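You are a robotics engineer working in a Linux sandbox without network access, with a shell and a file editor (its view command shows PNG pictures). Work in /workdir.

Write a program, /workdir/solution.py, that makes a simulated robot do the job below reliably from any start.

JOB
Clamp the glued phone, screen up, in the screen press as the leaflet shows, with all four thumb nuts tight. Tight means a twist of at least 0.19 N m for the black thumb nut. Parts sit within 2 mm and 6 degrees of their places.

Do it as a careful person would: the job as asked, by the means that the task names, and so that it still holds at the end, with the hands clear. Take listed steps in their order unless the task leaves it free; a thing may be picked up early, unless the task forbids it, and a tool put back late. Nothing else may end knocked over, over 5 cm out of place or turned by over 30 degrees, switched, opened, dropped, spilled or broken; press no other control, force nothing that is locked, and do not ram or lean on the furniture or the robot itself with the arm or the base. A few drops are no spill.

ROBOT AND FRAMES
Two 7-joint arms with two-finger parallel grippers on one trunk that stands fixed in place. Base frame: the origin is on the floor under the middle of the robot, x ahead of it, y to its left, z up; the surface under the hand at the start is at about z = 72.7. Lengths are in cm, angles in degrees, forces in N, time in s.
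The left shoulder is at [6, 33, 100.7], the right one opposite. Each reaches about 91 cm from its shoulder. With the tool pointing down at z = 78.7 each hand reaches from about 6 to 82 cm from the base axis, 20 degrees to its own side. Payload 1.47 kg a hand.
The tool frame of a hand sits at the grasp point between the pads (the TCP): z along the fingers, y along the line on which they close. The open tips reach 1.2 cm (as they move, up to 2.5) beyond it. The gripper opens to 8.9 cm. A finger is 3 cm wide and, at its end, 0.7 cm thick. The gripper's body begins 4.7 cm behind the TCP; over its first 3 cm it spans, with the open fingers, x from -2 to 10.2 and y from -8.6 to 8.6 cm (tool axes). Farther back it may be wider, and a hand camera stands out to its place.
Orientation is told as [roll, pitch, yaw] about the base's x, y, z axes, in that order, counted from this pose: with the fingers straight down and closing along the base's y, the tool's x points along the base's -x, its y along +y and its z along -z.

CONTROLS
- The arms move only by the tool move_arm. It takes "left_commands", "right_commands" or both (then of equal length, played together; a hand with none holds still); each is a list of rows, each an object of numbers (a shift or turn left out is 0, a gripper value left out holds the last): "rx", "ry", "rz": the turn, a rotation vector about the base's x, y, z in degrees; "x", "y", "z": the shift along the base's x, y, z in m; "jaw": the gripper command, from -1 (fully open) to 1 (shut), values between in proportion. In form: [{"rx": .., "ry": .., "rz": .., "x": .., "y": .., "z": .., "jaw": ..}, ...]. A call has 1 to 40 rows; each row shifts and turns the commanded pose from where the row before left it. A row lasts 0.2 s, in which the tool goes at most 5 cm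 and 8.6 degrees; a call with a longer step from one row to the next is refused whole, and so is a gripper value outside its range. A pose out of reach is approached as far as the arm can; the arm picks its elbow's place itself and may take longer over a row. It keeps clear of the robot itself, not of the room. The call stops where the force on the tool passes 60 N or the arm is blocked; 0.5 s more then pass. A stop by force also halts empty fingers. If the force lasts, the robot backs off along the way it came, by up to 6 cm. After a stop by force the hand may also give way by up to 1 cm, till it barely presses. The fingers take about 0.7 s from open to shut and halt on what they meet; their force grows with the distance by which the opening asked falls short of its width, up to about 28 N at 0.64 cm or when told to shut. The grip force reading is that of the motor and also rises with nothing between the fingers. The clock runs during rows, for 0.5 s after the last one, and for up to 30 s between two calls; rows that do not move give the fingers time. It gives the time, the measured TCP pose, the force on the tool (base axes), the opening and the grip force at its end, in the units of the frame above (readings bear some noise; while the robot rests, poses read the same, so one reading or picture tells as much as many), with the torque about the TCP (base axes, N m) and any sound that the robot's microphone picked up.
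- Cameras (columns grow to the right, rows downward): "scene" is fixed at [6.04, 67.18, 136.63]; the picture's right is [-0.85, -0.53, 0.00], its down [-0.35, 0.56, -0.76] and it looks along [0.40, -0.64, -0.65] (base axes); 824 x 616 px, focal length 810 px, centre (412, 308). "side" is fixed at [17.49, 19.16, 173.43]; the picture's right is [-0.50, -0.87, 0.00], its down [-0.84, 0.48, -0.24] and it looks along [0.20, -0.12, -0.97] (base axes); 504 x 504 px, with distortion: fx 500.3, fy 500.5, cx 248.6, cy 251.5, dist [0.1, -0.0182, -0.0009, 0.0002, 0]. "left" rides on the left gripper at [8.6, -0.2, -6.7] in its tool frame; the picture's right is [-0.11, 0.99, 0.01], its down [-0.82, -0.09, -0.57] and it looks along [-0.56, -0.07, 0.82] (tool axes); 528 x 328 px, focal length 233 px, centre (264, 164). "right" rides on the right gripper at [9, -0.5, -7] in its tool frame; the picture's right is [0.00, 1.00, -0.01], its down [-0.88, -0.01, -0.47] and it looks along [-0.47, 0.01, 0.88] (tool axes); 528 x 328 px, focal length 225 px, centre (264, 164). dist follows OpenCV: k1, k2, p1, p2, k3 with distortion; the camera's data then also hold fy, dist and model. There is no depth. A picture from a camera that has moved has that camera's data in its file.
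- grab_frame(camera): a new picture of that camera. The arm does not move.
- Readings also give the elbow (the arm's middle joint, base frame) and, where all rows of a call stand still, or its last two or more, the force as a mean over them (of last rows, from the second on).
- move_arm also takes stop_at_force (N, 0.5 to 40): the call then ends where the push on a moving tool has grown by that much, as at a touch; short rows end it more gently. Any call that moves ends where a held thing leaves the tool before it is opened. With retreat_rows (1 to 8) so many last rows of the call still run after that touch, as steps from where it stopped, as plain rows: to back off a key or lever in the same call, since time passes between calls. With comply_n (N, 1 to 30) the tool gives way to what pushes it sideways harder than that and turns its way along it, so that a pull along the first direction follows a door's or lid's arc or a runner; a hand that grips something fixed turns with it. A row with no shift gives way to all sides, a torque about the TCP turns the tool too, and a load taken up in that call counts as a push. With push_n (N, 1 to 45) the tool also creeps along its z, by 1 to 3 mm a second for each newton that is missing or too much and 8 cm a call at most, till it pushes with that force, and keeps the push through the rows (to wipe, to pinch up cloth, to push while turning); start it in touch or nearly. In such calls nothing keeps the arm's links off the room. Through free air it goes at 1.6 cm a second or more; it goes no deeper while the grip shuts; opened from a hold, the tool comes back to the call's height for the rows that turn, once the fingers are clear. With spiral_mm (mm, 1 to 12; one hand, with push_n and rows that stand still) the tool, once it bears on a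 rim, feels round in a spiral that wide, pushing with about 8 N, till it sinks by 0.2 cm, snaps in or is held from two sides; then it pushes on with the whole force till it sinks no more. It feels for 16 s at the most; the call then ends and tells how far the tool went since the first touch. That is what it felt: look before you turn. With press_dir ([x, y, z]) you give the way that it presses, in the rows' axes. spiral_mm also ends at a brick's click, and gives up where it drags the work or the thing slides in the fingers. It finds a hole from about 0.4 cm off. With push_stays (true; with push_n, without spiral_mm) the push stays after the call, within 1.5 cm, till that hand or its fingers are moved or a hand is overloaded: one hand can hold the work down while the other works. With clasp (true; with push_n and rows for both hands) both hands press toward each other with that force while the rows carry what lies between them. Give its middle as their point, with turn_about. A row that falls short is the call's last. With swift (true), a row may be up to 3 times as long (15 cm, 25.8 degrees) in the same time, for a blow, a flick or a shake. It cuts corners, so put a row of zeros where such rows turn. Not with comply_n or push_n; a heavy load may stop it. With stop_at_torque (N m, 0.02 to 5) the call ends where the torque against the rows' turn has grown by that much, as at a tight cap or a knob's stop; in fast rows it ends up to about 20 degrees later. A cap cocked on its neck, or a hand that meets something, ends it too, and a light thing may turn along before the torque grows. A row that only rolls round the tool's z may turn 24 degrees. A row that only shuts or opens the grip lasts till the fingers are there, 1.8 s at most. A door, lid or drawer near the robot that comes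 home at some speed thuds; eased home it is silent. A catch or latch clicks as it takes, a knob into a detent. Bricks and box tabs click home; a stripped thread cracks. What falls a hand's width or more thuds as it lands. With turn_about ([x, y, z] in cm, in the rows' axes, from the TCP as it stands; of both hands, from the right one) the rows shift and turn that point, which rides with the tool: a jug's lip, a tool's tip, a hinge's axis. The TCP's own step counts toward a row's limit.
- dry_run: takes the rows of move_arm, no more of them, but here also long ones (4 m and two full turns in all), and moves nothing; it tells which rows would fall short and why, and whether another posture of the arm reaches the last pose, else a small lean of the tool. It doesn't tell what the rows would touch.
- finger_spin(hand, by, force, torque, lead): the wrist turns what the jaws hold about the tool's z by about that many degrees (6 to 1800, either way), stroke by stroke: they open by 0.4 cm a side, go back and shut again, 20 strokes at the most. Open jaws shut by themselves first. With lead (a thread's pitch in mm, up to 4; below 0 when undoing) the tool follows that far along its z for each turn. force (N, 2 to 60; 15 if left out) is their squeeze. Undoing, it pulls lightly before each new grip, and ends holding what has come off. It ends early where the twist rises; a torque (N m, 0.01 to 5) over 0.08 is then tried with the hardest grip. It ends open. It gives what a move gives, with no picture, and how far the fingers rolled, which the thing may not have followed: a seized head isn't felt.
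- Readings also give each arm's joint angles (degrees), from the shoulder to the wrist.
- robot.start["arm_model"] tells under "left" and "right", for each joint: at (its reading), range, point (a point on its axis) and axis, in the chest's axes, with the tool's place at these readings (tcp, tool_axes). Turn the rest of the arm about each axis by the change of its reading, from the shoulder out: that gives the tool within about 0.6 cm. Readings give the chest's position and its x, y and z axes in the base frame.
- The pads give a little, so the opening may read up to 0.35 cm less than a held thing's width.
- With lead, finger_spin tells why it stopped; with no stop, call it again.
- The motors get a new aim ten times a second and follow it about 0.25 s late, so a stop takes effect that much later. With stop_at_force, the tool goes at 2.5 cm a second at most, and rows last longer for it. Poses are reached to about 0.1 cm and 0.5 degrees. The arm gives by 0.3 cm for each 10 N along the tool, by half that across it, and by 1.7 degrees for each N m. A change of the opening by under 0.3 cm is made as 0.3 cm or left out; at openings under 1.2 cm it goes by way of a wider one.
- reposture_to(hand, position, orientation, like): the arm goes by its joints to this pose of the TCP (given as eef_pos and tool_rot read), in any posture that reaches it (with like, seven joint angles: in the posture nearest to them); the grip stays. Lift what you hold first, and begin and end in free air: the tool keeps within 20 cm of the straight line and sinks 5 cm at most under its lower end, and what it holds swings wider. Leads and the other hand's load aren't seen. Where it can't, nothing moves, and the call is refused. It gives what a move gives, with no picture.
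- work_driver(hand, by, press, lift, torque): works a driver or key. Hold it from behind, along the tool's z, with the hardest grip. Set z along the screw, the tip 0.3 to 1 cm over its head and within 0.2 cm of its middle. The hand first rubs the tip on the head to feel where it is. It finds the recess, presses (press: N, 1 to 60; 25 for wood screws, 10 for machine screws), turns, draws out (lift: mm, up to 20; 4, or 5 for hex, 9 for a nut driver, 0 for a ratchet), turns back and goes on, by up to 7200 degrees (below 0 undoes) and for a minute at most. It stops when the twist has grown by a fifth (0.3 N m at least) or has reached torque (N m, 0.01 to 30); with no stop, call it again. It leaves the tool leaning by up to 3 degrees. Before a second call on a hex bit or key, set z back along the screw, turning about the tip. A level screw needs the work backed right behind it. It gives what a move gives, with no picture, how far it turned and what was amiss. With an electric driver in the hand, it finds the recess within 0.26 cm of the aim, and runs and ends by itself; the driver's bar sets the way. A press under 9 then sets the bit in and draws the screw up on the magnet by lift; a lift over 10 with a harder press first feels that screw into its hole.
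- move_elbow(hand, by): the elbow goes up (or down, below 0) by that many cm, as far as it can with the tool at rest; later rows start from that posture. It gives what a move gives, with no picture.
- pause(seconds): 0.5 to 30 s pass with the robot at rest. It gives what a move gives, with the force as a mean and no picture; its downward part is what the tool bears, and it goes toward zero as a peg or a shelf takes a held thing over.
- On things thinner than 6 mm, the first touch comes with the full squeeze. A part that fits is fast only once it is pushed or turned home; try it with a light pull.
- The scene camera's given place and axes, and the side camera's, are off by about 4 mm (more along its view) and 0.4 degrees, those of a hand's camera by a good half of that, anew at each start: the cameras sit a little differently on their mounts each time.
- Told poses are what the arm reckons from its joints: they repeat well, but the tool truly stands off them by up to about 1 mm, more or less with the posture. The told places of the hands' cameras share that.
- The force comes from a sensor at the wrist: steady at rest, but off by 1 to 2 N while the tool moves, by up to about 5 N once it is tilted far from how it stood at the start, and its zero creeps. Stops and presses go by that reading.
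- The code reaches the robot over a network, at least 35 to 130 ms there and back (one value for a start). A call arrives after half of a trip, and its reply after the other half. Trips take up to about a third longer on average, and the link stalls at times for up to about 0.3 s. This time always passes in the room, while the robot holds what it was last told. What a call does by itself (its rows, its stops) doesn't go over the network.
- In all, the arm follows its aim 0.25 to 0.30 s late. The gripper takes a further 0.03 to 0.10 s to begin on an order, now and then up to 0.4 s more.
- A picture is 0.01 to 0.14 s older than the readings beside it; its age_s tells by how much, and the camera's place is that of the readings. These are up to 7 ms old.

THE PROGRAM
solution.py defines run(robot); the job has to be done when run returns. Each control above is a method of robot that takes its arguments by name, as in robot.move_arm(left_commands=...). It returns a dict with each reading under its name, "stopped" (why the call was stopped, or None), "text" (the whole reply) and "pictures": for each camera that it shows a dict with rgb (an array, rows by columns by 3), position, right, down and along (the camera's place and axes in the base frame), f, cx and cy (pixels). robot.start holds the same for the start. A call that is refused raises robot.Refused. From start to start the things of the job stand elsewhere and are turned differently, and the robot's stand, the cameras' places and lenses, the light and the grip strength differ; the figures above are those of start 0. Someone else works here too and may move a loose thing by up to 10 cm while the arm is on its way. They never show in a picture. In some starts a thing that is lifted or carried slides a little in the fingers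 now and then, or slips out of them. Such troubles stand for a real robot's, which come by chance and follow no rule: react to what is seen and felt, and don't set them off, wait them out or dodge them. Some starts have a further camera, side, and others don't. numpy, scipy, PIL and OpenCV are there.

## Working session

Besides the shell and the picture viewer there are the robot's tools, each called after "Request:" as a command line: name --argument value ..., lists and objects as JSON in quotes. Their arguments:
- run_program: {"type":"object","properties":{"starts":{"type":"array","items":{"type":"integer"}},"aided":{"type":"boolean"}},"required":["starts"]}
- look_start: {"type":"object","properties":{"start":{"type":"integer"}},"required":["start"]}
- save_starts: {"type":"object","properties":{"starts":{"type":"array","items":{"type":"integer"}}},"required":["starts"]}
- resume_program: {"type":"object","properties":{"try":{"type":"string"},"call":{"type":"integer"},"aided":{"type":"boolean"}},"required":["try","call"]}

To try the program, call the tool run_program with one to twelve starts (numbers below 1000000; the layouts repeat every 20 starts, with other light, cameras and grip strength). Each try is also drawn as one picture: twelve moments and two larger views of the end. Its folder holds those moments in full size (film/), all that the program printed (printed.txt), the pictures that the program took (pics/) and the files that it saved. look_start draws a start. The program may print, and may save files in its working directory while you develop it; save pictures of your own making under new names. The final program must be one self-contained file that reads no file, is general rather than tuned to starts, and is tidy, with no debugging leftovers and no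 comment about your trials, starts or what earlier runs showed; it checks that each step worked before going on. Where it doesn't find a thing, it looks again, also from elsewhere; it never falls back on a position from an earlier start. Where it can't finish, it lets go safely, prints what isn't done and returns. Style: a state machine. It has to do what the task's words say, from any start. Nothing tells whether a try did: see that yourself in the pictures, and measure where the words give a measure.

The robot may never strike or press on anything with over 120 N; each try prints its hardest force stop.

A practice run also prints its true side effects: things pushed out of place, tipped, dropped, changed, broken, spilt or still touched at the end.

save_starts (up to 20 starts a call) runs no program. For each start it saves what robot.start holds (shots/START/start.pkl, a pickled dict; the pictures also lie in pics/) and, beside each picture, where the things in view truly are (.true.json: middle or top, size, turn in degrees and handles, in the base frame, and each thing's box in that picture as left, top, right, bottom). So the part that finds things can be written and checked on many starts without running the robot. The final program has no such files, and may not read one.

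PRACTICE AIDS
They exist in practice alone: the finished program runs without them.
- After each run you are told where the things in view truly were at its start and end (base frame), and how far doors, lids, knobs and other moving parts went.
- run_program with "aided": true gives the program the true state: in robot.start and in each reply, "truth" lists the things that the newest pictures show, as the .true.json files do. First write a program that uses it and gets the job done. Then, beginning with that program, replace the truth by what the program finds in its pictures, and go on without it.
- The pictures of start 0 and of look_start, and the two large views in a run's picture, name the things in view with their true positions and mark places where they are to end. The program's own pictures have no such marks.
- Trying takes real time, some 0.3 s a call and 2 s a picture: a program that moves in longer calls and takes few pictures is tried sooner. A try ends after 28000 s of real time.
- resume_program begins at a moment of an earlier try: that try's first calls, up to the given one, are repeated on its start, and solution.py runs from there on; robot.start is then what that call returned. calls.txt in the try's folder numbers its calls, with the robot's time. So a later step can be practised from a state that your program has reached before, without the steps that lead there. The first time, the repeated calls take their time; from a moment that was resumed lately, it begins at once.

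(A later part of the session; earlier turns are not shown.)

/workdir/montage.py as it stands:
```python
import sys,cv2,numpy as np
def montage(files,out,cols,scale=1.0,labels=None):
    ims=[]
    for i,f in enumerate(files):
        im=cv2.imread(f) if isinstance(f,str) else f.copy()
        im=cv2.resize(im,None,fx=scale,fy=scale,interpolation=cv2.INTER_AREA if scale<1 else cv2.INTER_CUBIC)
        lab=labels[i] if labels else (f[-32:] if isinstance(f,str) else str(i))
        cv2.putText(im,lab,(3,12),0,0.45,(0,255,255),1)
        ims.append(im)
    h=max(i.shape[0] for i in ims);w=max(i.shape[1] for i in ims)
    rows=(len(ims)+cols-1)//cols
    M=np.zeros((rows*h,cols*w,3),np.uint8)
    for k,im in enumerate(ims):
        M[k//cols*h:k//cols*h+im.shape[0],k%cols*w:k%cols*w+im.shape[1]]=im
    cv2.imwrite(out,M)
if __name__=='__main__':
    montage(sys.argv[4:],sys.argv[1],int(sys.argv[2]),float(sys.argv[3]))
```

```bash
cd /workdir && cat src/p1_geometry.py src/p2_models.py src/p4_bench.py
```

```text
"""Clamp the glued phone in the screen press, in the leaflet's order.

Dowels, mould, phone, foam pad, stop sleeves, pressure plate, washers, thumb nuts.

Each hand's camera is calibrated on its own fingers. Every thing is then located by
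fitting the edges of its model to pictures, and every part is guided home by a picture
that shows both the part and the press. Lengths are in cm, angles in degrees.
"""
import copy
import itertools
from dataclasses import dataclass, replace
from enum import Enum, auto
from functools import cached_property

import cv2
import numpy as np
from scipy.spatial.transform import Rotation

# ---------------------------------------------------------------- geometry

X, Y, Z = np.eye(3)


def unit(v):
    return v / np.maximum(np.linalg.norm(v, axis=-1, keepdims=True), 1e-9)


def wrap(angle):
    return (angle + 180) % 360 - 180


def shifted(vector):
    pose = np.eye(4)
    pose[:3, 3] = vector
    return pose


def turned(vector, about=(0, 0, 0)):
    pose = np.eye(4)
    pose[:3, :3] = cv2.Rodrigues(np.radians(np.asarray(vector, float)))[0]
    pose[:3, 3] = about - pose[:3, :3] @ about
    return pose


def inverse(pose):
    return np.linalg.inv(pose)


def carry(pose, points):
    return np.asarray(points) @ pose[:3, :3].T + pose[:3, 3]


def place_of(pose):
    return pose[:3, 3].copy()


def turn_between(a, b):
    """The rotation vector, in base axes, that turns pose a like pose b."""
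    return Rotation.from_matrix(b[:3, :3] @ a[:3, :3].T).as_rotvec(degrees=True)


def distance(a, b):
    return np.linalg.norm(a[:3, 3] - b[:3, 3])


def angle_between(u, v):
    return np.degrees(np.arccos(np.clip(u @ v, -1, 1)))


def swing_between(u, v):
    """The least rotation vector that turns direction u into v."""
    return unit(np.cross(u, v)) * angle_between(u, v)


def heading(v):
    return np.degrees(np.arctan2(v[1], v[0]))


def yaw_of(pose):
    return heading(pose[:3, 0])


def tilt_of(pose):
    return angle_between(pose[:3, 2], Z)


def level(position, yaw=0.0):
    return shifted(position) @ turned(Z * yaw)


def compass(count):
    """So many level unit vectors, evenly spread."""
    a = np.arange(count) * 2 * np.pi / count
    return np.c_[np.cos(a), np.sin(a), 0 * a]


def spread(low, high, step):
    return np.linspace(low, high, int(np.ceil((high - low) / step)) + 1)


def lattice(*axes):
    return np.stack(np.meshgrid(*axes, indexing="ij"), -1).reshape(-1, len(axes))


# ---------------------------------------------------------------- models

class Shape:
    """Upright blocks and posts with marks on them: their edges and their surface."""

    def __init__(self):
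        # An edge sample: point, step along the edge, normals of both faces, and the
        # height of the side face where the edge shows against that face too.
        self.edges = np.zeros((0, 13))
        self.solids = np.zeros((0, 8))  # middle, half sizes, whether round, whether clear
        self.cloud = np.zeros((0, 3))

    def _edge(self, points, steps, face, side, rim=0.0):
        columns = [np.broadcast_to(c, points.shape) for c in (points, steps, face, side)]
        self.edges = np.vstack([self.edges, np.c_[np.hstack(columns), [rim] * len(points)]])

    def line(self, a, b, face=Z, side=Z, rim=0.0, step=0.25):
        a, b = np.array(a, float), np.array(b, float)
        count = int(np.clip(np.linalg.norm(b - a) / step, 3, 100))
        points = a + np.outer(np.arange(count) + 0.5, b - a) / count
        self._edge(points, (b - a) / count, face, side, rim)
        return self

    def ring(self, x, y, z, radius, face=Z, outline=False, rim=0.0):
        out = compass(int(12 + 20 * radius))
        steps = np.cross(Z, out) * 2 * np.pi * radius / len(out)
        self._edge([x, y, z] + out * radius, steps, face, out if outline else face, rim)
        return self

    def frame(self, x, y, z, hx, hy, corner=0.1, face=Z, outline=False, rim=0.0):
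        for out, far, half in ((X, hx, hy), (-X, hx, hy), (Y, hy, hx), (-Y, hy, hx)):
            middle, along = [x, y, z] + out * far, np.cross(Z, out) * (half - corner)
            self.line(middle - along, middle + along, face, out if outline else face, rim)
        return self

    def block(self, x, y, hx, hy, low, high, corner=0.1, rim=False, clear=False):
        self.frame(x, y, high, hx, hy, corner, Z, True, rim * (high - low))
        self.frame(x, y, low, hx, hy, corner, -Z, True)
        if high - low > 1.5:
            for a, b in CORNERS:
                foot = np.array([x + a * (hx - 0.04), y + b * (hy - 0.04), low + 0.2])
                self.line(foot, foot + Z * (high - low - 0.4), a * X, b * Y)
        solid = [x, y, (low + high) / 2, hx, hy, (high - low) / 2, False, clear]
        self.solids = np.vstack([self.solids, solid])
        xs, ys = spread(-hx, hx, 0.5), spread(-hy, hy, 0.5)
        points = np.vstack([lattice(xs, [-hy, hy], [low, high]),
                            lattice([-hx, hx], ys, [low, high]),
                            lattice(xs[2:-1:2], ys[2:-1:2], [low, high])])
        self.cloud = np.vstack([self.cloud, points + [x, y, 0]])
        return self

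    def post(self, x, y, radius, low, high, chamfer=0.0, rim=False):
        self.ring(x, y, high - chamfer, radius, Z, True, rim * (high - low))
        self.ring(x, y, low + chamfer, radius, -Z, True)
        solid = [x, y, (low + high) / 2, radius, radius, (high - low) / 2 - chamfer, True, False]
        self.solids = np.vstack([self.solids, solid])
        out = compass(int(6 + 10 * radius)) * radius
        self.cloud = np.vstack([self.cloud] + [out + [x, y, z] for z in spread(low, high, 1)])
        return self

    def add(self, other, offset=(0, 0, 0), scale=1.0):
        edges, solids = other.edges.copy(), other.solids.copy()
        for rows in (edges, solids):
            rows[:, :6] *= np.resize(scale, 6)
            rows[:, :3] += offset
        self.edges = np.vstack([self.edges, edges])
        self.solids = np.vstack([self.solids, solids])
        self.cloud = np.vstack([self.cloud, other.cloud * scale + offset])
        return self

    def scaled(self, scale):
        return Shape().add(self, scale=scale)

    @property
    def middle(self):
        return (self.cloud.min(0) + self.cloud.max(0)) / 2

    def hides(self, points, eye, grow=-0.01):
        """Which of the points the shape covers, seen from the eye."""
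        hidden = np.zeros(len(points), bool)
        ray = eye - points + 1e-9
        for solid in self.solids[self.solids[:, 7] == 0]:
            start, half = points - solid[:3], solid[3:6] + grow
            a, b = (-half - start) / ray, (half - start) / ray
            enter = np.maximum(np.minimum(a, b).max(1), 0)
            leave = np.minimum(np.maximum(a, b).min(1), 1)
            if solid[6]:
                square = (ray[:, :2] ** 2).sum(1)
                nearest = -(start[:, :2] * ray[:, :2]).sum(1) / square
                chord = nearest ** 2 - ((start[:, :2] ** 2).sum(1) - half[0] ** 2) / square
                chord = np.sqrt(np.maximum(chord, 0))
                enter = np.maximum(enter, nearest - chord)
                leave = np.minimum(leave, nearest + chord)
            hidden |= enter < leave
        return hidden

    def edges_from(self, eye, focal):
        """Points and steps of the edges that a camera at the eye sees."""
        edges = self.edges
        look = eye - edges[:, :3]
        face, side = (look * edges[:, 6:9]).sum(1), (look * edges[:, 9:12]).sum(1)
        mark = (edges[:, 6:9] == edges[:, 9:12]).all(1)
        apart = edges[:, 12] * side * focal / (look ** 2).sum(1) > 3
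        seen = [edges[(face * side < 0) | ((face > 0) & (mark | apart)), :6]]
        for x, y, z, radius, _, half in self.solids[self.solids[:, 6] > 0, :6]:
            toward = (eye - [x, y, z]) * [1, 1, 0]
            cosine = radius / max(np.linalg.norm(toward), 1e-6)
            count = int(2 * half / 0.15)
            if cosine < 0.9 and count:
                heights = np.outer(((np.arange(count) + 0.5) * 2 / count - 1) * half, Z)
                for sine in np.sqrt(1 - cosine ** 2) * np.array([-1, 1]):
                    out = cosine * unit(toward) + sine * np.cross(Z, unit(toward))
                    seen.append(np.c_[[x, y, z] + radius * out + heights, [Z * 0.15] * count])
        seen = np.vstack(seen)
        return seen[~self.hides(seen[:, :3], eye)]


# The kit at scale 1. Its frame: the middle of the press's top face, x toward the leaflet.
CORNERS = ((1, 1), (-1, -1), (1, -1), (-1, 1))
STUDS = [(5.63 * a, 4.66 * b) for a, b in CORNERS]
HOLES = [(6.99, 0.0), (-6.99, 0.0)]
HOLE_DEPTH = 0.89
TABLE_GUESS = 72.7  # the height of the table that the job tells; pictures refine it
STUD_TOP, TRAY_TOP, TABLE_TOP = 4.64, -1.335, -2.09
TRAY = (-2.385, 0.12, 14.39, 33.96)  # middle and half sizes, as for those below
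PRESS = (0.0, 0.0, 8.925, 6.395)
LABEL = (11.1, 27.0, 0.8, 6.1)
RISERS = [(2.4, 13.2, 4.7, 2.2), (2.4, 21.6, 4.7, 2.2), (2.4, 30.0, 4.7, 2.2),
          (3.2, -15.6, 4.3, 3.6)]
RISER_TOP = -0.56
PEG_ROW = (-10.45, -16.42, -22.39, -28.36)
WASHER_PEGS = [(-7.8, y) for y in PEG_ROW]
SLEEVE_PEGS = [(-12.0, y) for y in (10.5, 15.85, 21.2, 26.5)]
SOCKETS = [(-13.1, 3.8), (-13.1, -3.8)]
LEAFLET_HALF, LEAFLET_HEIGHT, LEAFLET_LEAN = 20.5, 30.0, 28.0
HEIGHTS = dict(dowel=2.62, mould=0.47, phone=0.76, pad=0.57, sleeve=1.87, plate=0.76,
               washer=0.4, nut=1.45)


def press_shape():
    shape = Shape().block(*PRESS, TRAY_TOP + 0.1, 0, rim=True)
    for x, y in STUDS:
        shape.post(x, y, 0.38, -0.1, STUD_TOP, chamfer=0.08).ring(x, y, STUD_TOP, 0.275)
    for x, y in HOLES:
        shape.ring(x, y, 0, 0.405)
    return shape


def tray_shape():
    return Shape().block(*TRAY, TABLE_TOP, TRAY_TOP, rim=True)


def holders_shape():
    """The pegs, sockets and risers that are fixed on the tray."""
    shape = Shape()
    for x, y in WASHER_PEGS:
        shape.post(x, y, 0.7, TRAY_TOP, RISER_TOP).post(x, y, 0.33, RISER_TOP, -0.15)
    for y in PEG_ROW:
        shape.post(-13.35, y, 0.3, TRAY_TOP, -0.4)
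    for x, y in SLEEVE_PEGS:
        shape.post(x, y, 0.33, TRAY_TOP, -0.2)
    for x, y in SOCKETS:
        shape.post(x, y, 0.8, TRAY_TOP, -0.5)
    for riser in RISERS:
        shape.block(*riser, TRAY_TOP, RISER_TOP)
    return shape


def leaflet_shape():
    """The leaning card; its origin is the middle of its lower edge."""
    up = turned(Y * LEAFLET_LEAN)[:3, 2]
    front, across = np.cross(up, Y), Y * LEAFLET_HALF
    shape = Shape().line(-across, across, front, front)
    for foot in (-across, across):
        shape.line(foot, foot + up * LEAFLET_HEIGHT, front, front)
    grid = lattice(spread(0, LEAFLET_HEIGHT, 1.5), spread(-LEAFLET_HALF, LEAFLET_HALF, 1.5))
    shape.cloud = grid @ [up, Y]
    return shape


def part_shape(kind):
    """A part; its origin is the middle of its underside, x its long axis."""
    shape, top = Shape(), HEIGHTS[kind]
    if kind == "dowel":
        shape.post(0, 0, 0.375, 0, top, chamfer=0.08)
    elif kind == "sleeve":
        shape.post(0, 0, 0.85, 0, top).ring(0, 0, top, 0.43).ring(0, 0, 0, 0.43, -Z)
    elif kind == "washer":
        shape.post(0, 0, 1.045, 0, top, rim=True).ring(0, 0, top, 0.445)
    elif kind == "nut":
        shape.post(0, 0, 1.4, 0.5, top).post(0, 0, 0.8, 0, 0.5)
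        shape.ring(0, 0, top, 0.38).ring(0, 0, top, 0.61)
    elif kind == "phone":
        shape.block(0, 0, 5.87, 2.78, 0, top, corner=0.7, rim=True)
        shape.frame(-0.204, 0, top, 4.835, 2.506)  # the screen; the earpiece is toward +x
    elif kind == "plate":
        shape.block(0, 0, 7.35, 6.1, 0, top, corner=0.6, clear=True)
        shape.block(0, 0, 2.86, 0.71, top, 2.85)
    elif kind == "pad":
        shape.block(0, 0, 7.92, 2.7, 0, top, corner=0.7)
    elif kind == "mould":
        shape.block(0, 0, 7.92, 2.8, 0, top, corner=0.7)
        for a, b in CORNERS:
            shape.block(4.25 * a, 3.02 * b, 0.68, 0.18, 0, 0.76)
        for a in (-1, 1):
            shape.block(6.1 * a, 0, 0.15, 2.1, top, 0.76)
    if kind in ("mould", "pad"):
        for x, y in HOLES:
            shape.ring(x, y, top, 0.45 if kind == "pad" else 0.425)
    return shape


def tip_reach(width):
    """How far the fingertips reach beyond the TCP at an opening."""
    return np.sqrt(5.37 ** 2 - (width / 2 - 0.927) ** 2) - 2.896


def finger_outline(width):
    """The fingers' edges that the hand's camera sees against the room, in the tool frame."""
    shape = Shape()
    for a, b in (((-1.368, 0.017, -3.2), (-1.368, 0.017, -0.5)),
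                 ((-1.1, 0.017, 0), (1.0, 0.017, 0)),
                 ((1.577, 0.27, 0), (1.577, 0.52, 0)),
                 ((1.7, 0.693, -0.4), (1.7, 0.693, -1.3)),
                 ((0.894, 1.391, -2.0), (0.894, 1.391, -3.1))):
        for side in (-1, 1):
            ends = (np.array([a, b]) + [0, width / 2, tip_reach(width)]) * [1, side, 1]
            shape.line(*ends, X, X, step=0.1)
    return shape


def finger_boxes(width, play=0.0):
    """Fingers and knuckles in the tool frame (middles, half sizes), as they open by play."""
    gap, tip = width / 2, tip_reach(width)
    return np.array([(0, side * (gap + hy + play / 4), tip - back, hx, hy + play / 4, hz)
                     for side in (-1, 1) for back, hx, hy, hz in (
                         (0.8, 1.55, 0.35, 0.8), (2.7, 1.6, 0.5, 1.1),
                         (4.9, 1.7, 1.4, 1.1), (7.5, 1.7, 2.3, 1.5))])


def finger_shape(width):
    shape = Shape()
    shape.solids = np.pad(finger_boxes(width), ((0, 0), (0, 2)))
    return shape


SKIN = 0.16  # fingertips touch a surface when pictures put them this far above it
HAND_BOXES = np.array([(8.9, 0, -6.9, 1.8, 2.2, 1.2),  # camera
                       (8.0, 0, -11.0, 4.3, 2.2, 3.5),  # its back and bracket
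                       (0, 0, -7.5, 3.2, 5.8, 2.5),  # housing
                       (0, 0, -20.0, 4.4, 6.2, 10.0),  # wrist
                       (-5.4, 0, -12.6, 1.7, 2.2, 2.7)])  # box on the housing's back


# ---------------------------------------------------------------- the bench

ORDER = dict(dowel=2, mould=1, phone=1, pad=1, sleeve=4, plate=1, washer=4, nut=4)
ROUND = ("dowel", "sleeve", "washer", "nut")
SURE = 0.5  # the quality of a match from which on a part counts as seen
CELL = 0.2  # of the charts in which parts are sought
# The patch of colour by which a part is noticed: half sizes (or radius, 0), and its heights.
PATCHES = dict(mould=(7.9, 2.8, [0.4]), phone=(4.83, 2.5, [0.76]), pad=(7.9, 2.7, [0.5]),
               nut=(0.6, 0, [1.45, 2.0]), plate=(2.86, 0.71, [1.9, 2.6]),
               sleeve=(0.85, 0, [0.9]), washer=(1.05, 0, [0.3]), dowel=(0.45, 0, [0.4, 1.8]))
LOOKALIKES = dict(pad=["phone"], plate=["phone", "pad", "nut"], nut=["phone", "pad"],
                  washer=["phone"], dowel=["nut", "sleeve"])


@dataclass(eq=False)
class Part:
    kind: str
    pose: np.ndarray
    quality: float = 1.0
    seat: int = None  # which of its kind's seats it has or is meant for


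class Bench:
    """What is known of the kit, the leaflet and the parts."""

    def __init__(self, kit, scale):
        self.leaflet = self.table = None
        self.loose, self.fitted = [], []
        self.kit = self.base = kit  # the poses of the tray and of the press that stands on it
        self.set_scale(scale)

    def set_scale(self, scale):
        self.scale = scale
        self.press = press_shape().scaled(scale)
        self.tray = tray_shape().add(holders_shape()).scaled(scale)
        self.shapes = {kind: part_shape(kind).scaled(scale) for kind in ORDER}

    def move_press(self, pose):
        self.base = level([*pose[:2, 3], self.base[2, 3]], yaw_of(pose))
        for part in self.fitted:
            part.pose = self.seat(part.kind, part.seat)

    @classmethod
    def find(cls, views):
        """The bench, if the pictures show the tray with the press on it."""
        cell = 0.5
        xs, ys = np.arange(10, 100, cell), np.arange(-80, 70, cell)
        grid = lattice(xs, ys, [TABLE_GUESS + 0.8]).reshape(len(xs), len(ys), 3)
        green, yellow = chart_of(views, "table", grid), chart_of(views, "dowel", grid)
        layers = list(itertools.product(range(-30, 31, 2), (0.97, 1.0, 1.03)))
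        scores = np.array([0.5 * stands_out(yellow, LABEL, yaw, 1.5, cell / size)
                           - stands_out(green, TRAY, yaw, 2.0, cell / size)
                           for yaw, size in layers])
        for layer, row, column in peaks(scores, 0.1, 5, 6):
            yaw, size = layers[layer]
            guess = level(grid[row, column] - Z * TRAY_TOP, yaw)
            both = tray_shape().add(press_shape())
            kit = fit(both.scaled(size), guess, views, (0.7, 0.9, 0.7), (0, 0, 1.2),
                      stretch=0.015, slack=0.7)
            size *= kit.scale
            kit = fit(both.scaled(size), kit.pose, views, 0.3, (0, 0, 0.4), stretch=0.01, slack=0.7)
            size *= kit.scale
            press = fit(press_shape().scaled(size), kit.pose, views, 0.05, 0.1, slack=0.7)
            if min(press.score, kit.score) > 0.6:
                return cls(kit.pose, size)
        return None

    def at(self, x, y, z):
        """The pose of a place on the tray, given at scale 1."""
        return self.kit @ shifted(self.scale * np.array([x, y, z]))

    def on_press(self, x, y, z):
        return self.base @ shifted(self.scale * np.array([x, y, z]))

    def seat(self, kind, number):
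        """The pose in which a part is to end."""
        below = dict(phone=["mould"], pad=["mould", "phone"], plate=["sleeve"],
                     washer=["sleeve", "plate"], nut=["sleeve", "plate", "washer"])
        height = sum(HEIGHTS[other] for other in below.get(kind, ()))
        if kind == "dowel":
            return self.on_press(*HOLES[number], -HOLE_DEPTH)
        return self.on_press(*(STUDS[number] if kind in ROUND else (0, 0)), height)

    def entry(self, kind):
        """The height of a part's underside where it first meets what guides it to its seat."""
        dowels = HEIGHTS["dowel"] - HOLE_DEPTH
        return self.at(0, 0, dict(dowel=0, mould=dowels, phone=0.76, pad=dowels).get(kind, STUD_TOP))[2, 3]

    def free_seats(self, kind):
        taken = [part.seat for part in self.fitted if part.kind == kind]
        return [number for number in range(ORDER[kind]) if number not in taken]

    def obstacles(self, but=None):
        clouds = [self.cloud(part) for part in self.fitted + self.loose if part is not but]
        return np.vstack([carry(self.kit, self.tray.cloud), carry(self.base, self.press.cloud),
                          self.leaflet] + clouds)

    def middle(self, part):
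        return carry(part.pose, Z * HEIGHTS[part.kind] * self.scale / 2)

    def cloud(self, part):
        return carry(part.pose, self.shapes[part.kind].cloud)

    def balance(self, view):
        """Tell a picture the colour that the bare tray has in it."""
        x, y, hx, hy = TRAY
        spots = lattice(spread(x - hx + 1, x + hx - 1, 1), spread(y - hy + 1, y + hy - 1, 1),
                        [TRAY_TOP])
        spots = spots[(spots[:, 0] < -10) | (np.abs(spots[:, 1] + 8) < 1) | (spots[:, 1] < -26)
                      | (np.abs(spots[:, 1] - 8) < 1) | (spots[:, 0] > 10)]
        colours = view.colours(carry(self.kit, spots * self.scale))
        if len(colours) > 30:
            view.grey = np.median(colours, axis=0)
        return view

    def ground(self, points, parts=(), least=2.0):
        """The height at these points of the faces that are at least twice so wide."""
        height = np.full(len(points), self.at(0, 0, TABLE_TOP)[2, 3])
        things = [(self.tray, self.kit), (self.press, self.base)]
        for shape, pose in things + [(self.shapes[p.kind], p.pose) for p in parts]:
            local = carry(inverse(pose), points)[:, :2]
            for solid in shape.solids[shape.solids[:, 3:5].min(1) > least]:
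                over = (np.abs(local - solid[:2]) < solid[3:5]).all(1)
                height[over] = np.maximum(height[over], pose[2, 3] + solid[2] + solid[5])
        return height

    def find_leaflet(self, views):
        guesses = [self.at(x, y, TABLE_TOP + 0.4) @ turned(Z * yaw)
                   for x in (15, 19) for y in spread(-15, 15, 6) for yaw in (-14, -7, 0, 7, 14)]
        card = leaflet_shape()
        fits = [fit(card, guess, views, (1.2, 1.8, 0), (0, 0, 2.2), stretch=0.03,
                    pivot=place_of(guess), slack=0.7) for guess in guesses]
        best = max(fits, key=lambda f: f.score * np.sqrt(f.length))
        self.leaflet = carry(best.pose, card.cloud * best.scale)
        return best.score > 0.6

    def patch(self, part):
        """Points that outline the part's patch of colour."""
        hx, hy, _ = PATCHES[part.kind]
        cloud = self.shapes[part.kind].cloud
        if part.kind in ("phone", "plate"):
            heights = [HEIGHTS[part.kind], cloud[:, 2].max() / self.scale]
            cloud = lattice([-hx, hx], [-hy, hy], heights) * self.scale
        return carry(part.pose, cloud)

    def settled(self, kind, pose):
        """The pose put exactly on what is under it; None where it rests on something unknown."""
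        cloud = self.shapes[kind].cloud
        if tilt_of(pose) < (4.0 if kind in ROUND else 1.5):
            pose = level(place_of(pose), yaw_of(pose))
        points = carry(pose, np.vstack([cloud, [0, 0, 0]]))
        gap = (points[:, 2] - self.ground(points, self.fitted, 0.6 if kind == "washer" else 2)).min()
        return shifted(-Z * gap) @ pose if abs(gap) < 0.35 else None

    def measure(self, part, views, doubt=1.0):
        """The part as it lies in the pictures, from a guess that is about right."""
        kind, shape = part.kind, self.shapes[part.kind]
        lying = tilt_of(part.pose) > 45
        rise = 0.08 if kind in ("dowel", "sleeve") else 0.3
        tilt = dict(nut=4.0, plate=2.0, washer=1.0, dowel=0.0, sleeve=0.0).get(kind, 1.0)
        yaw = 10.0 if lying else 0.0 if kind in ROUND else 4.0
        found = fit(shape, part.pose, views, (0.2 * doubt, 0.2 * doubt, rise),
                    (tilt, tilt, yaw * doubt), kind, slack=0.5)
        rest = self.settled(kind, found.pose)
        if rest is not None:
            found = fit(shape, rest, views, (0.12, 0.12, 0), (0, 0, yaw / 8), kind, stretch=0.01, slack=0.5)
        part = Part(kind, found.pose)
        part.quality = found.score ** 2 * min(overlap(views, kind, self.patch(part)) / 0.7, 1)
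        part.detail = (found.score, overlap(views, kind, self.patch(part)))  #DBG
        return part

    def blind(self, kind, views):
        """The views without the known things that look like this kind."""
        x, y, hx, hy = LABEL
        outlines = [self.leaflet] + [self.cloud(p) for p in self.loose
                                     if p.kind in LOOKALIKES.get(kind, ())]
        if kind in ("dowel", "washer"):
            corners = lattice([x - hx, x + hx], [y - hy, y + hy], [TRAY_TOP])
            outlines.append(carry(self.kit, corners * self.scale))
        return [view.without(outlines) for view in views]

    def area(self):
        """A grid of points on the table all round the kit."""
        xs, ys = np.arange(-36, 28, CELL), np.arange(-56, 56, CELL)
        return carry(self.at(0, 0, TABLE_TOP), lattice(xs, ys, [0])).reshape(len(xs), len(ys), 3)

    def find_table(self, views):
        """Note over which points of the area the table lies."""
        green = (chart_of(views, "table", self.area()) > 0.5).astype(np.uint8)
        green = cv2.morphologyEx(green, cv2.MORPH_OPEN, np.ones((9, 9)))
        hull = cv2.convexHull(cv2.findNonZero(green))
        self.table = cv2.fillConvexPoly(green, hull, 1)

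    def search(self, kind, views):
        """The parts of a kind that the pictures show, the surest first."""
        hx, hy, heights = PATCHES[kind]
        views, grid = self.blind(kind, views), self.area()
        points = grid.reshape(-1, 3)
        points[:, 2] = self.ground(points, self.fitted + self.loose * (kind in ROUND))
        if kind == "washer":
            for peg in (place_of(self.at(x, y, RISER_TOP)) for x, y in WASHER_PEGS):
                points[np.linalg.norm((points - peg)[:, :2], axis=1) < 2, 2] = peg[2]
        sign = -1 if kind == "nut" else 1  # a nut is noticed by its bright middle
        charts = [sign * chart_of(views, kind, grid + Z * height) for height in heights]
        layers = list(itertools.product(charts, [0] if kind in ROUND else range(0, 180, 10)))
        scores = np.array([stands_out(chart, (0, 0, hx, hy), yaw, 0.7, CELL / self.scale)
                           for chart, yaw in layers]) * cv2.dilate(self.table, np.ones((15, 15)))
        parts = []
        for layer, row, column in peaks(scores, 0.25, 9, ORDER[kind] + 8):
            rest = level(grid[row, column], yaw_of(self.kit) + layers[layer][1])
            guesses = [Part(kind, rest)]
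            if kind == "phone":
                guesses = [Part(kind, rest @ turned(Z * a) @ shifted(X * 0.2)) for a in (0, 180)]
            elif kind in ("dowel", "sleeve"):
                radius, _, length = self.shapes[kind].cloud.max(0)
                lying = shifted(Z * radius) @ turned(Y * 90) @ shifted(-Z * length / 2)
                guesses.append(max((Part(kind, rest @ turned(Z * a) @ shifted(X * b) @ lying)
                                    for a in range(0, 180, 20) for b in (-0.6, 0, 0.6)),
                                   key=lambda p: overlap(views, kind, self.patch(p))))
            parts.append(max((self.measure(g, views) for g in guesses), key=lambda p: p.quality))
            parts[-1].peak = scores[layer, row, column]  #DBG
        found = []
        for part in sorted(parts, key=lambda p: -p.quality):
            if part.quality > SURE and all(np.linalg.norm(self.middle(part) - self.middle(p)) > 1.5 for p in found):
                found.append(part)
        return found

    def take_stock(self, views):
        """Find all the parts that are still loose."""
        self.loose = []
        for kind in PATCHES:
            wanted = len(self.free_seats(kind))
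            if wanted:
                fitted = [self.middle(part) for part in self.fitted if part.kind in ROUND]
                found = [part for part in self.search(kind, views) if all(
                    np.linalg.norm((self.middle(part) - other)[:2]) > 1.2 for other in fitted)]
                self.loose += found[:wanted]
                log("stock", kind, *[f"{self.middle(p)} t{tilt_of(p.pose):.0f} q{p.quality:.2f}" for p in found])  #DBG
```

```bash
cd /workdir && cat src/p3_vision.py; cat build.sh dbg.py lg.sh last.py ed.py; grep -n "^def " dev.py
```

```text
# ---------------------------------------------------------------- pictures

class View:
    """A picture with its camera's pose, and the things known to stand in its way."""

    def __init__(self, picture, pose=None):
        rgb = picture["rgb"]
        self.pose = camera_pose(picture) if pose is None else pose
        self.focal = picture["f"]
        self.centre = np.array([picture["cx"], picture["cy"]]) - 0.5
        self.size = np.array(rgb.shape[1::-1])
        if "dist" in picture:
            ideal = np.diag([self.focal, self.focal, 1.0])
            ideal[:2, 2] = self.centre
            lens = ideal.copy()
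            lens[1, 1] = picture["fy"]
            rgb = cv2.undistort(rgb, lens, np.array(picture["dist"], float), None, ideal)
        self.image = cv2.GaussianBlur(rgb.astype(np.float32), (0, 0), 0.6)
        steps = np.linalg.norm(np.diff(self.image[::4], axis=1), axis=2)
        self.grain = 0.7 + np.median(steps)
        self.covers = []  # (shape, pose, margin)
        self.grey = np.full(3, 140.0)  # the tray's colour in this picture
        self._features = {}

    def project(self, points):
        local = carry(inverse(self.pose), points)
        return local[:, :2] / np.maximum(local[:, 2:], 1e-3) * self.focal + self.centre

    def sees(self, points, border=3):
        pixels = self.project(points)
        seen = ((pixels > border) & (pixels < self.size - 1 - border)).all(1)
        for shape, pose, margin in self.covers:
            into = inverse(pose)
            seen[seen] = ~shape.hides(carry(into, points[seen]), (into @ self.pose)[:3, 3], margin)
        return seen

    @cached_property
    def clear(self):
        """A picture that is 1 where nothing known stands in the way, else 0."""
        columns, rows = (np.arange(1.5, n, 4) for n in self.size)
        rays = (lattice(rows, columns)[:, ::-1] - self.centre) / self.focal
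        seen = self.sees(carry(self.pose, 100 * np.c_[rays, np.ones(len(rays))]), border=2)
        return cv2.resize(seen.reshape(len(rows), -1).astype(np.float32), self.size)

    def without(self, outlines):
        """The same view, blind within the outline of each set of points."""
        view = copy.copy(self)
        view.clear = self.clear.copy()
        for points in outlines:
            ahead = points[carry(inverse(self.pose), points)[:, 2] > 2]
            if len(ahead):
                hull = cv2.convexHull(self.project(ahead).round().astype(np.int32))
                cv2.fillConvexPoly(view.clear, hull, 0)
                cv2.polylines(view.clear, [hull], True, 0, 4)
        return view

    def colours(self, points):
        """The colours at those of the points that are in sight."""
        pixels = self.project(points[self.sees(points)]).round().astype(int)
        return self.image[pixels[:, 1], pixels[:, 0]]

    def feature(self, kind):
        if kind not in self._features:
            self._features[kind] = likeness(kind, self.image, self.grey)
        return self._features[kind]


def camera_pose(picture):
    pose = shifted(picture["position"])
    axes = np.array([picture["right"], picture["down"], picture["along"]]).T
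    pose[:3, :3] = Rotation.from_matrix(axes).as_matrix()
    return pose


def sample(image, pixels):
    pixels = np.ascontiguousarray(pixels, np.float32)
    return cv2.remap(image, pixels, None, cv2.INTER_CUBIC, borderMode=cv2.BORDER_REPLICATE)


def likeness(kind, colours, grey):
    """How much colours look like a kind of thing: about 0 on the tray, 1 on the thing."""
    r, g, b = np.moveaxis(np.log((colours + 8) / (grey + 8)).astype(np.float32), -1, 0)
    if kind == "sleeve":
        return np.clip((r - g - 0.25) / 0.55, 0, 1.5)
    if kind == "dowel":
        return np.clip((np.minimum(r, g + 0.1) - b) / 0.6 - 3 * np.maximum(r - g - 0.5, 0), 0, 1.5)
    if kind == "mould":
        return np.clip(np.minimum(b - r - 0.2, 4 * (b - g) + 0.2) / 0.6, 0, 1.5)
    if kind == "table":
        return np.clip(np.minimum(g - r, 2 * (g - b) + 0.6) / 0.25, -0.5, 2.5)
    if kind == "washer":
        return np.clip((r + np.clip(r - b, -0.1, 0.2)) / 0.35, -1.5, 3)
    return -np.maximum(np.maximum(r, g), b) / 0.8


@dataclass
class Fit:
    pose: np.ndarray
    scale: float = 1.0
    score: float = 0.0  # the share of the edges in sight that the pictures bear out
    length: float = 0.0  # of the edges in sight, in pixels


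class Profiles:
    """The strength of a picture's edges across each visible edge of a posed shape."""

    def __init__(self, view, shape, pose, scale, pivot, span, kind):
        eye = (inverse(pose) @ view.pose)[:3, 3] / scale
        edges = shape.edges_from(eye, view.focal) * scale
        edges = edges[view.sees(carry(pose, edges[:, :3]))]
        self.count = len(edges)
        if not self.count:
            return
        points = carry(pose, edges[:, :3])
        pixels = view.project(points)
        along = (view.project(carry(pose, edges[:, :3] + 0.01 * edges[:, 3:])) - pixels) * 100
        self.length = np.minimum(np.linalg.norm(along, axis=1), 3.0)
        along = unit(along)
        self.across = along[:, ::-1] * [1, -1]
        self.step = 0.25 if span < 6 else 0.5
        gap = int(1 / self.step)
        offsets = np.arange(-np.ceil(span) - 0.5, np.ceil(span) + 0.6, self.step)
        self.offsets = offsets[gap // 2:-gap // 2]
        spots = pixels[:, None] + offsets[:, None] * self.across[:, None]
        image = view.image if kind is None else 70 * view.feature(kind)
        values = np.atleast_3d(sum(sample(image, spots + k * along[:, None]) for k in (-1, 0, 1)))
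        self.slope = np.linalg.norm(values[:, gap:] - values[:, :-gap], axis=2) / 3 / view.grain
        local = carry(inverse(view.pose), points)
        moves = np.c_[self.across, -(self.across * local[:, :2]).sum(1) / local[:, 2]]
        moves = moves * view.focal / local[:, 2:] @ view.pose[:3, :3].T
        self.jacobian = np.c_[moves, np.radians(np.cross(points - pivot, moves)),
                              (moves * (points - place_of(pose))).sum(1)]

    def merit(self, changes, blur):
        """How well the edges would meet after each of these changes of the pose."""
        strength = cv2.GaussianBlur(self.slope ** 2 / (self.slope ** 2 + 25), (31, 1), blur)
        column = (self.jacobian @ changes.T - self.offsets[0]) / self.step
        column = np.clip(column.round().astype(int), 0, len(self.offsets) - 1)
        return self.length @ np.take_along_axis(strength, column, 1)

    def nearest(self, width):
        """For each sample the offset of the likeliest edge, and how distinct that is."""
        slope, rows = self.slope, np.arange(self.count)
        peaks = (slope[:, 1:-1] >= slope[:, 2:]) & (slope[:, 1:-1] >= slope[:, :-2])
        rank = peaks * slope[:, 1:-1] * np.exp(-0.5 * (self.offsets[1:-1] / width) ** 2)
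        best = rank.argmax(1) + 1
        a, b, c = (slope[rows, best + k] for k in (-1, 0, 1))
        between = np.clip(0.5 * (a - c) / np.minimum(a - 2 * b + c, -1e-6), -1, 1)
        return self.offsets[best] + self.step * between, np.clip((b - 0.9) / 1.3, 0, 1)


def fit(shape, guess, views, shift, swing, kind=None, stretch=0.0, axes=np.eye(3),
        pivot=None, slack=0.25, noise=0.5):
    """Fit a shape's edges to pictures.

    shift, swing (along and about the axes) and stretch tell how far off the guess may be.
    kind names the colour that guides the first, coarse search. Each of several pictures
    may be off as a whole by slack pixels. shape may be a list, one for each picture.
    """
    shapes = shape if isinstance(shape, list) else [shape] * len(views)
    if pivot is None:
        pivot = carry(guess, shapes[0].middle)
    basis = np.zeros((7, 7))
    basis[:3, :3], basis[3:6, 3:6], basis[6, 6] = axes * shift, axes * swing, stretch

    def posed(state):
        change = basis @ state[:7]
        return shifted(change[:3]) @ turned(change[3:6], pivot) @ guess, 1 + change[6]

    def measure(state, span, colour):
        found = [Profiles(v, s, *posed(state), pivot, span, colour) for v, s in zip(views, shapes)]
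        return [(i, p) for i, p in enumerate(found) if p.count]

    state = np.zeros(7 + 2 * len(views))
    profiles = measure(state, 2, None)
    if not profiles:
        return Fit(guess)
    doubt = max(np.linalg.norm(p.jacobian @ basis, axis=1).mean() for _, p in profiles)
    trials = np.random.default_rng(0).normal(size=(700, 7))
    trials[0], breadth = 0, 1.2
    while doubt * breadth > 1.0:
        changes = trials * breadth
        profiles = measure(state, np.clip(3 * doubt * breadth, 6, 45), kind)
        merit = sum(p.merit(changes @ basis.T, 1 + 0.4 * doubt * breadth) for _, p in profiles)
        merit = merit * (1 - 0.01 * ((state[:7] + changes)[:, basis.any(0)] ** 2).sum(1))
        state[:7] += changes[merit.argmax()]
        breadth *= 0.4
    for width, colour in ((2.0, kind), (1.5, kind), (1.2, None), (0.9, None), (0.9, None)):
        rows = []
        for i, p in measure(state, 5, colour):
            jacobian = np.zeros((p.count, len(state)))
            jacobian[:, :7] = p.jacobian @ basis
            jacobian[:, 7 + 2 * i:9 + 2 * i] = p.across * slack * (len(views) > 1)
            rows.append(np.c_[np.transpose(p.nearest(width)), p.length, jacobian])
        if not rows:
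            return Fit(guess)
        rows = np.vstack(rows)
        (offset, distinct, length), jacobian = rows[:, :3].T, rows[:, 3:]
        offset = offset + jacobian[:, :7] @ state[:7]
        for tolerance in width * np.array([1.0, 0.7, 0.5, 0.4]):
            miss = offset - jacobian @ state
            weight = distinct * length / 3 / noise ** 2 / (1 + (miss / tolerance) ** 2)
            normal = jacobian.T @ (jacobian * weight[:, None]) + np.eye(len(state))
            state = np.linalg.solve(normal, jacobian.T @ (weight * offset))
    met = np.clip(1.5 - np.abs(offset - jacobian @ state), 0, 1)
    return Fit(*posed(state), (met * distinct) @ length / length.sum(), length.sum())


def chart_of(views, kind, points):
    """How much each of a grid of points looks like a kind of thing in the pictures."""
    total, weights = np.zeros((2,) + points.shape[:2], np.float32)
    for view in views:
        pixels = view.project(points.reshape(-1, 3)).reshape(*points.shape[:2], 2).clip(-9, 9999)
        look = place_of(view.pose) - points
        weight = (sample(view.clear, pixels) > 0.9) * (look[..., 2] / (look ** 2).sum(2)) ** 3
        total += weight * sample(view.feature(kind), pixels)
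        weights += weight
    return total / np.maximum(weights, 1e-20)


def stands_out(chart, box, yaw, band, cell):
    """For each cell, how much a box there (a disc, without hy) differs from the band round it."""
    mx, my, hx, hy = box
    reach = int((np.hypot(abs(mx) + hx, abs(my) + hy) + band) / cell) + 1
    rows, columns = np.mgrid[-reach:reach + 1, -reach:reach + 1] * cell
    c, s = np.cos(np.radians(yaw)), np.sin(np.radians(yaw))
    x, y = np.abs(c * rows + s * columns - mx), np.abs(c * columns - s * rows - my)
    out = np.maximum(x - hx, y - hy) if hy else np.hypot(x, y) - hx
    inner, outer = (out < 0) & (out > -2 * band), (out > 0.3 * band) & (out < band)
    return cv2.filter2D(chart, -1, inner / inner.sum() - outer / outer.sum())


def peaks(scores, floor, apart, most):
    """(layer, row, column) of the highest places in a stack of charts."""
    best = scores.max(0)
    rows, columns = np.nonzero((best > floor) & (best >= cv2.dilate(best, np.ones((apart, apart)))))
    order = np.argsort(-best[rows, columns])[:most]
    return [(scores[:, r, c].argmax(), r, c) for r, c in zip(rows[order], columns[order])]


def overlap(views, kind, points):
    """How well the outline of these points agrees with a patch of the kind's colour."""
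    common, either = 0.0, 1e-6
    for view in views:
        pixels = view.project(points)
        band = int(0.5 * view.focal / np.linalg.norm(points[0] - place_of(view.pose))) + 1
        low = np.clip(pixels.min(0) - band - 1, 0, view.size).astype(int)
        high = np.clip(pixels.max(0) + band + 2, 0, view.size).astype(int)
        if (high - low).min() < 3 or np.abs(pixels).max() > 2000:
            continue
        hull = cv2.convexHull(((pixels - low) * 16).astype(np.int32))
        inner = cv2.fillConvexPoly(np.zeros((high - low)[::-1], np.uint8), hull, 1, shift=4)
        outer = cv2.dilate(inner, np.ones((2 * band + 1,) * 2)) - inner
        window = np.s_[low[1]:high[1], low[0]:high[0]]
        like, clear = view.feature(kind)[window], view.clear[window] > 0.9
        if (inner * clear).sum() > 10 and (outer * clear).sum() > 10:
            around = np.percentile(like[(outer > 0) & clear], 40)
            contrast = max(np.percentile(like[(inner > 0) & clear], 60) - around, 0.5)
            patch = (like > around + contrast / 2) & clear
            common += (inner * patch).sum()
            either += (inner * clear).sum() + (outer * patch).sum()
    return common / either


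#!/bin/bash
# [R=checkpoint] build.sh [extra.py] : debug build
cd /workdir
cat src/p1*.py dbg.py src/p[2-9]*.py $1 > solution.py
if [ -n "$R" ]; then sed -i "s#^RESUME = None#RESUME = '/workdir/$(ls $R | tail -1)'#" solution.py; fi
python -m py_compile solution.py
import pickle, time, os
np.set_printoptions(precision=2, suppress=True, linewidth=250)
CALLS = [0]
def log(*a):
    with open("log.txt", "a") as f:
        print(f"[{CALLS[0]}]", *[round(float(x), 3) if isinstance(x, (float, np.floating)) else x for x in a], file=f)
class Counted:
    def __init__(s, r):
        s.r, s.start, s.Refused, s.last = r, r.start, r.Refused, r.start
    def __getattr__(s, n):
        if n.startswith('__'): raise AttributeError(n)
        def f(**k):
            CALLS[0] += 1
            o = getattr(s.r, n)(**k)
            if n == "grab_frame":
                pickle.dump(dict(o, last={k: v for k, v in s.last.items() if k != "pictures"}), open(f"v{CALLS[0]:04d}.pkl", "wb"))
            elif n != "dry_run":
                s.last = o
                if o["stopped"]: log("  stop:", o["stopped"][:170])
            return o
        return f
RESUME = None
def checkpoint(job, state):
    r = job.robot
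    for o in [job] + job.arms: o.robot = None
    for a in job.arms: a.readings = {k: v for k, v in a.readings.items() if k != "pictures"}
    class P(pickle.Pickler):
        def persistent_id(s, o):
            return o.__name__ if isinstance(o, type) and globals().get(o.__name__) is o else None
    P(open(f"c{CALLS[0]:04d}_{state.name}.pkl", "wb")).dump((job, state.name, CALLS[0]))
    for o in [job] + job.arms: o.robot = r
def unpickle(f):
    class U(pickle.Unpickler):
        def persistent_load(s, n): return globals()[n]
    return U(open(f, "rb")).load()
def restore(robot):
    job, state, CALLS[0] = unpickle(RESUME)
    for o in [job] + job.arms: o.robot = robot
    for a in job.arms: a.readings = robot.start if "left_eef_pos" in robot.start else a.readings
    return job, State[state]
def resume(robot):
    job, state = restore(robot)
    job.run(state)
def resume(robot):
    job, state = restore(robot)
    job.bench.set_scale(job.bench.scale); vars(job.bench).setdefault('base', job.bench.kit)
    for k, v in vars(Job(robot)).items(): vars(job).setdefault(k, v)
    job.run(state)
#!/bin/bash
d=${1:-$(ls /workdir/runs | tail -1)}
grep -v "STATE\|the force on the tool changed" /workdir/runs/$d/log.txt | sed 's/; the commanded pose.*//; s/  */ /g; s/\[ /[/g; s/ \]/]/g' | cut -c1-190
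import sys,glob,pickle,cv2
from montage import montage
d=sys.argv[1];F=sorted(glob.glob(f'runs/{d}/v*.pkl'))
if len(sys.argv)>3 or int(sys.argv[2])>0: F=[f for f in F if str(int(f[-8:-4])) in sys.argv[2:]]
else: F=F[int(sys.argv[2]):]
montage([list(pickle.load(open(f,'rb'))['pictures'].values())[0]['rgb'][...,::-1] for f in F],'tmp/m.png',2 if len(F)<5 else 3,1.4 if len(F)<3 else 1.0,[f[-8:-4] for f in F])
import glob
def path(n): return glob.glob(f'/workdir/src/p{n}*.py')[0]
def sub(n,*pairs):
    p=path(n);s=open(p).read()
    for a,b in zip(pairs[::2],pairs[1::2]):
        assert s.count(a)==1,(s.count(a),a);s=s.replace(a,b)
    open(p,'w').write(s)
def span(n,a,b,new):
    p=path(n);s=open(p).read();assert s.count(a)==1,(s.count(a),a);i=s.index(a);j=s.index(b,i+1) if b else len(s)
    open(p,'w').write(s[:i]+new+s[j:])
6:def overlay(view,items,size=None,pad=12,k=2):
19:def toolpose(rd,h):
21:def load(pattern):
26:def calib(D):
30:def mkviews(D,E):
35:def survey(s):
41:def truth(s):
47:def bench(s):
54:def log(*a): print(*a)
55:def ckpt(run,call):
58:def viewat(job,run,call):
61:def zoom(v,items,centre,half=30,k=8):
```

```bash
cd /workdir && ./lg.sh 023_start0 | head -50; python last.py 023_start0 172 180 182 184 197; ls runs/023_start0 | grep "^c0" | tr '\n' ' '; echo; ls runs/021_start0 runs/022_start0 | grep "^c0" | tr '\n' ' '
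```

```text
[162] MOVE pad left 0.078 relays 0 [51.09 30.48 74.51] yaw/lean [179.74 -0.15 179.73 0.] seat 0 [49.71 0.53 78.24]
[164] seen [0.01 0.08 -0.1] 0.0 [0.96 0.97] [-0. 0. 0.] 0.919
[166] seen [-0.02 0.01 0.] 0.0 [0.97 0.96] [0. 0. 0.] 0.943
[168] down [0.06 0.09 0.08]
[169] grip -0.827 0.2 [-0.3 0.1 0.2]
[172] pad end 1 [-0.33 -0.16 1.32] [-0.01 -17.55 -0.05] 0.5
[172] pad end -1 [0.33 0.14 1.48] [0.03 19.17 -0.17] 0.786
[172] press [0.23 0.01 0.] [-0.09 0.19 -0.04] 0.938 467
[175] press [-0.02 -0.02 0.] [-0.03 0.2 -0.04] 0.939 690
[179] flat [0.03 -0.01 0.67] [0.09 -0.2 -0.03] depth 0.478 [-0.1 0.1 0.2] 335.5
[181] stirred [-0. 0.04 0.72] [0.09 -0.2 -0.03] depth 0.478 [-0.1 0.1 -0.1] 341.6
[183] entry [0.03 0.01 0.06] [-0.01 -0.2 -0.13] depth 0.478 [-0.9 0.9 2.5] 344.8
[190] touch left [0.02 -0.04 0.09] -220.0 0.0
[194] touch left [0. 0.05 0.11] -220.0 0.0
[197] press [0.01 -0.07 0.] [-0.07 0.11 0.04] 0.918 814
[197] check pad [-0.11 -0.01 0.] [1.8 -0.18 -1.36] 0.685 0.888
[199] MOVE sleeve right 3.044 relays 0 [31.21 4.44 73.49] yaw/lean [239.7 0. 269.69 0.] seat 3 [44.34 5.13 78.31]
[201] seen [0.08 0.03 0.04] 0.0 [0.97 0.69] [0. 0. 0.] 0.926
[203] seen [-0.01 0.01 0.] 0.0 [0.98 0.75] [0. 0.01 0.] 0.969
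[205] down [0. 0.09 -0.1]
[206] grip 0.037 22.3 [-0.5 -0.1 0.1]
[209] held [0.02 -0. 0.03] [0.12 -0.05 -0.] 0.919 [0.02 0. 0.03] [0.26 -0.44 -0.] 0.913
[209] press [-0.02 0.02 0.] [-0.21 -0.17 0.27] 0.86 1024
[212] held [0.03 -0.02 0.01] [0.1 -0.04 0.] 0.927 [0.13 -0.02 -0.1] [0.09 -0.63 -0.] 0.947
[212] press [-0.01 -0.01 0.] [-0.18 -0.16 0.04] 0.863 1096
[214] entry [-0.02 -0.05 3.51] [-0.2 0.2 0.] depth 4.62 [-0.5 -0.1 0.1] 409.6
[215] sunk [0.03 0.06 0.03] [-0.1 0.1 0.] depth 4.62 [-0.5 0.7 3.4] 415.8
[221] press [-0.01 0.01 0.] [-0.14 -0.19 -0.13] 0.828 996
[221] check sleeve [0.01 -0.02 0.] [0.21 0.6 0.] 0.831 0.629
[223] MOVE sleeve left 3.366 relays 0 [35.53 20.7 74.23] yaw/lean [194.7 0. 89.88 0.] seat 1 [44.29 -4.14 78.31]
[225] seen [0.06 0.05 0.04] 0.0 [1. 0.76] [0. 0. 0.] 1.0
[227] seen [-0.02 0.02 0.] 0.0 [1. 0.8] [-0.01 0.01 0.] 1.0
[229] down [-0.08 -0.07 0.05]
[230] grip 0.037 19.0 [-0.3 0.3 0.3]
[233] held [0.01 0.02 0.] [-0.23 -0.06 0.] 0.884 [0.03 0.02 -0.03] [-0.3 -0.51 0.] 0.889
[233] press [-0.12 -0.07 0.] [-0.01 0.13 -0.16] 0.893 1036
[236] held [0.01 0.01 0.02] [0.06 -0.06 0.] 0.902 [0. 0.01 0.03] [0.06 -0.36 0.01] 0.897
[236] press [-0.02 -0. 0.] [-0.04 0.25 0.02] 0.892 1027
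[245] entry [-0.06 0.06 3.61] [0.2 -0.3 -0.1] depth 4.62 [-0.2 0.1 -0.2] 464.9
[246] sunk [0.05 -0.01 -0.01] [0.1 -0.3 -0.1] depth 4.62 [-1. 0.9 5.4] 471.2
[252] press [0.02 0.01 0.] [-0.02 0.13 -0.05] 0.885 963
[252] check sleeve [-0.02 -0.03 0.] [0.12 0.65 -0.] 0.804 0.622
[253] MOVE sleeve left 3.869 relays 0 [33.83 28.35 74.24] yaw/lean [164.7 0. 89.69 0.] seat 2 [55.38 -4.26 78.31]
[255] seen [0.05 -0.04 0.04] 0.0 [0.98 0.77] [-0. -0. 0.] 0.956
[257] seen [-0.01 0.01 0.] 0.0 [0.98 0.81] [-0.01 0.01 0.] 0.966
[259] down [-0. -0. 0.03]
[260] grip 0.037 22.3 [-0.4 0.1 0.4]
[263] held [-0.03 -0.03 -0.02] [0.02 -0.16 -0.] 0.936 [-0.04 -0.04 -0.02] [0.19 -0.71 0.01] 0.941
[263] press [0.02 -0.01 0.] [0.01 0.07 -0.04] 0.901 1013
[266] held [-0.01 0.03 -0.01] [-0.12 -0.1 0.] 0.864 [0. 0.03 -0.03] [-0.15 -0.59 0.] 0.868
c0161_CHOOSE.pkl c0162_PICK.pkl c0170_INSERT.pkl c0186_PRESS_HOME.pkl c0194_CHECK.pkl c0197_CHOOSE.pkl c0199_PICK.pkl c0207_INSERT.pkl c0218_CHECK.pkl c0221_CHOOSE.pkl c0223_PICK.pkl c0231_INSERT.pkl c0249_CHECK.pkl c0252_CHOOSE.pkl c0253_PICK.pkl c0261_INSERT.pkl c0279_CHECK.pkl c0282_CHOOSE.pkl c0283_PICK.pkl c0291_INSERT.pkl c0310_CHECK.pkl c0313_CHOOSE.pkl c0315_PICK.pkl c0323_INSERT.pkl c0342_RECOVER.pkl 
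c0107_CHOOSE.pkl c0109_PICK.pkl c0117_INSERT.pkl c0129_CHECK.pkl c0132_CHOOSE.pkl c0133_PICK.pkl c0141_INSERT.pkl c0158_CHECK.pkl c0161_CHOOSE.pkl c0162_PICK.pkl c0170_INSERT.pkl c0191_CHECK.pkl c0194_CHOOSE.pkl c0196_PICK.pkl c0204_INSERT.pkl c0220_RECOVER.pkl 
```

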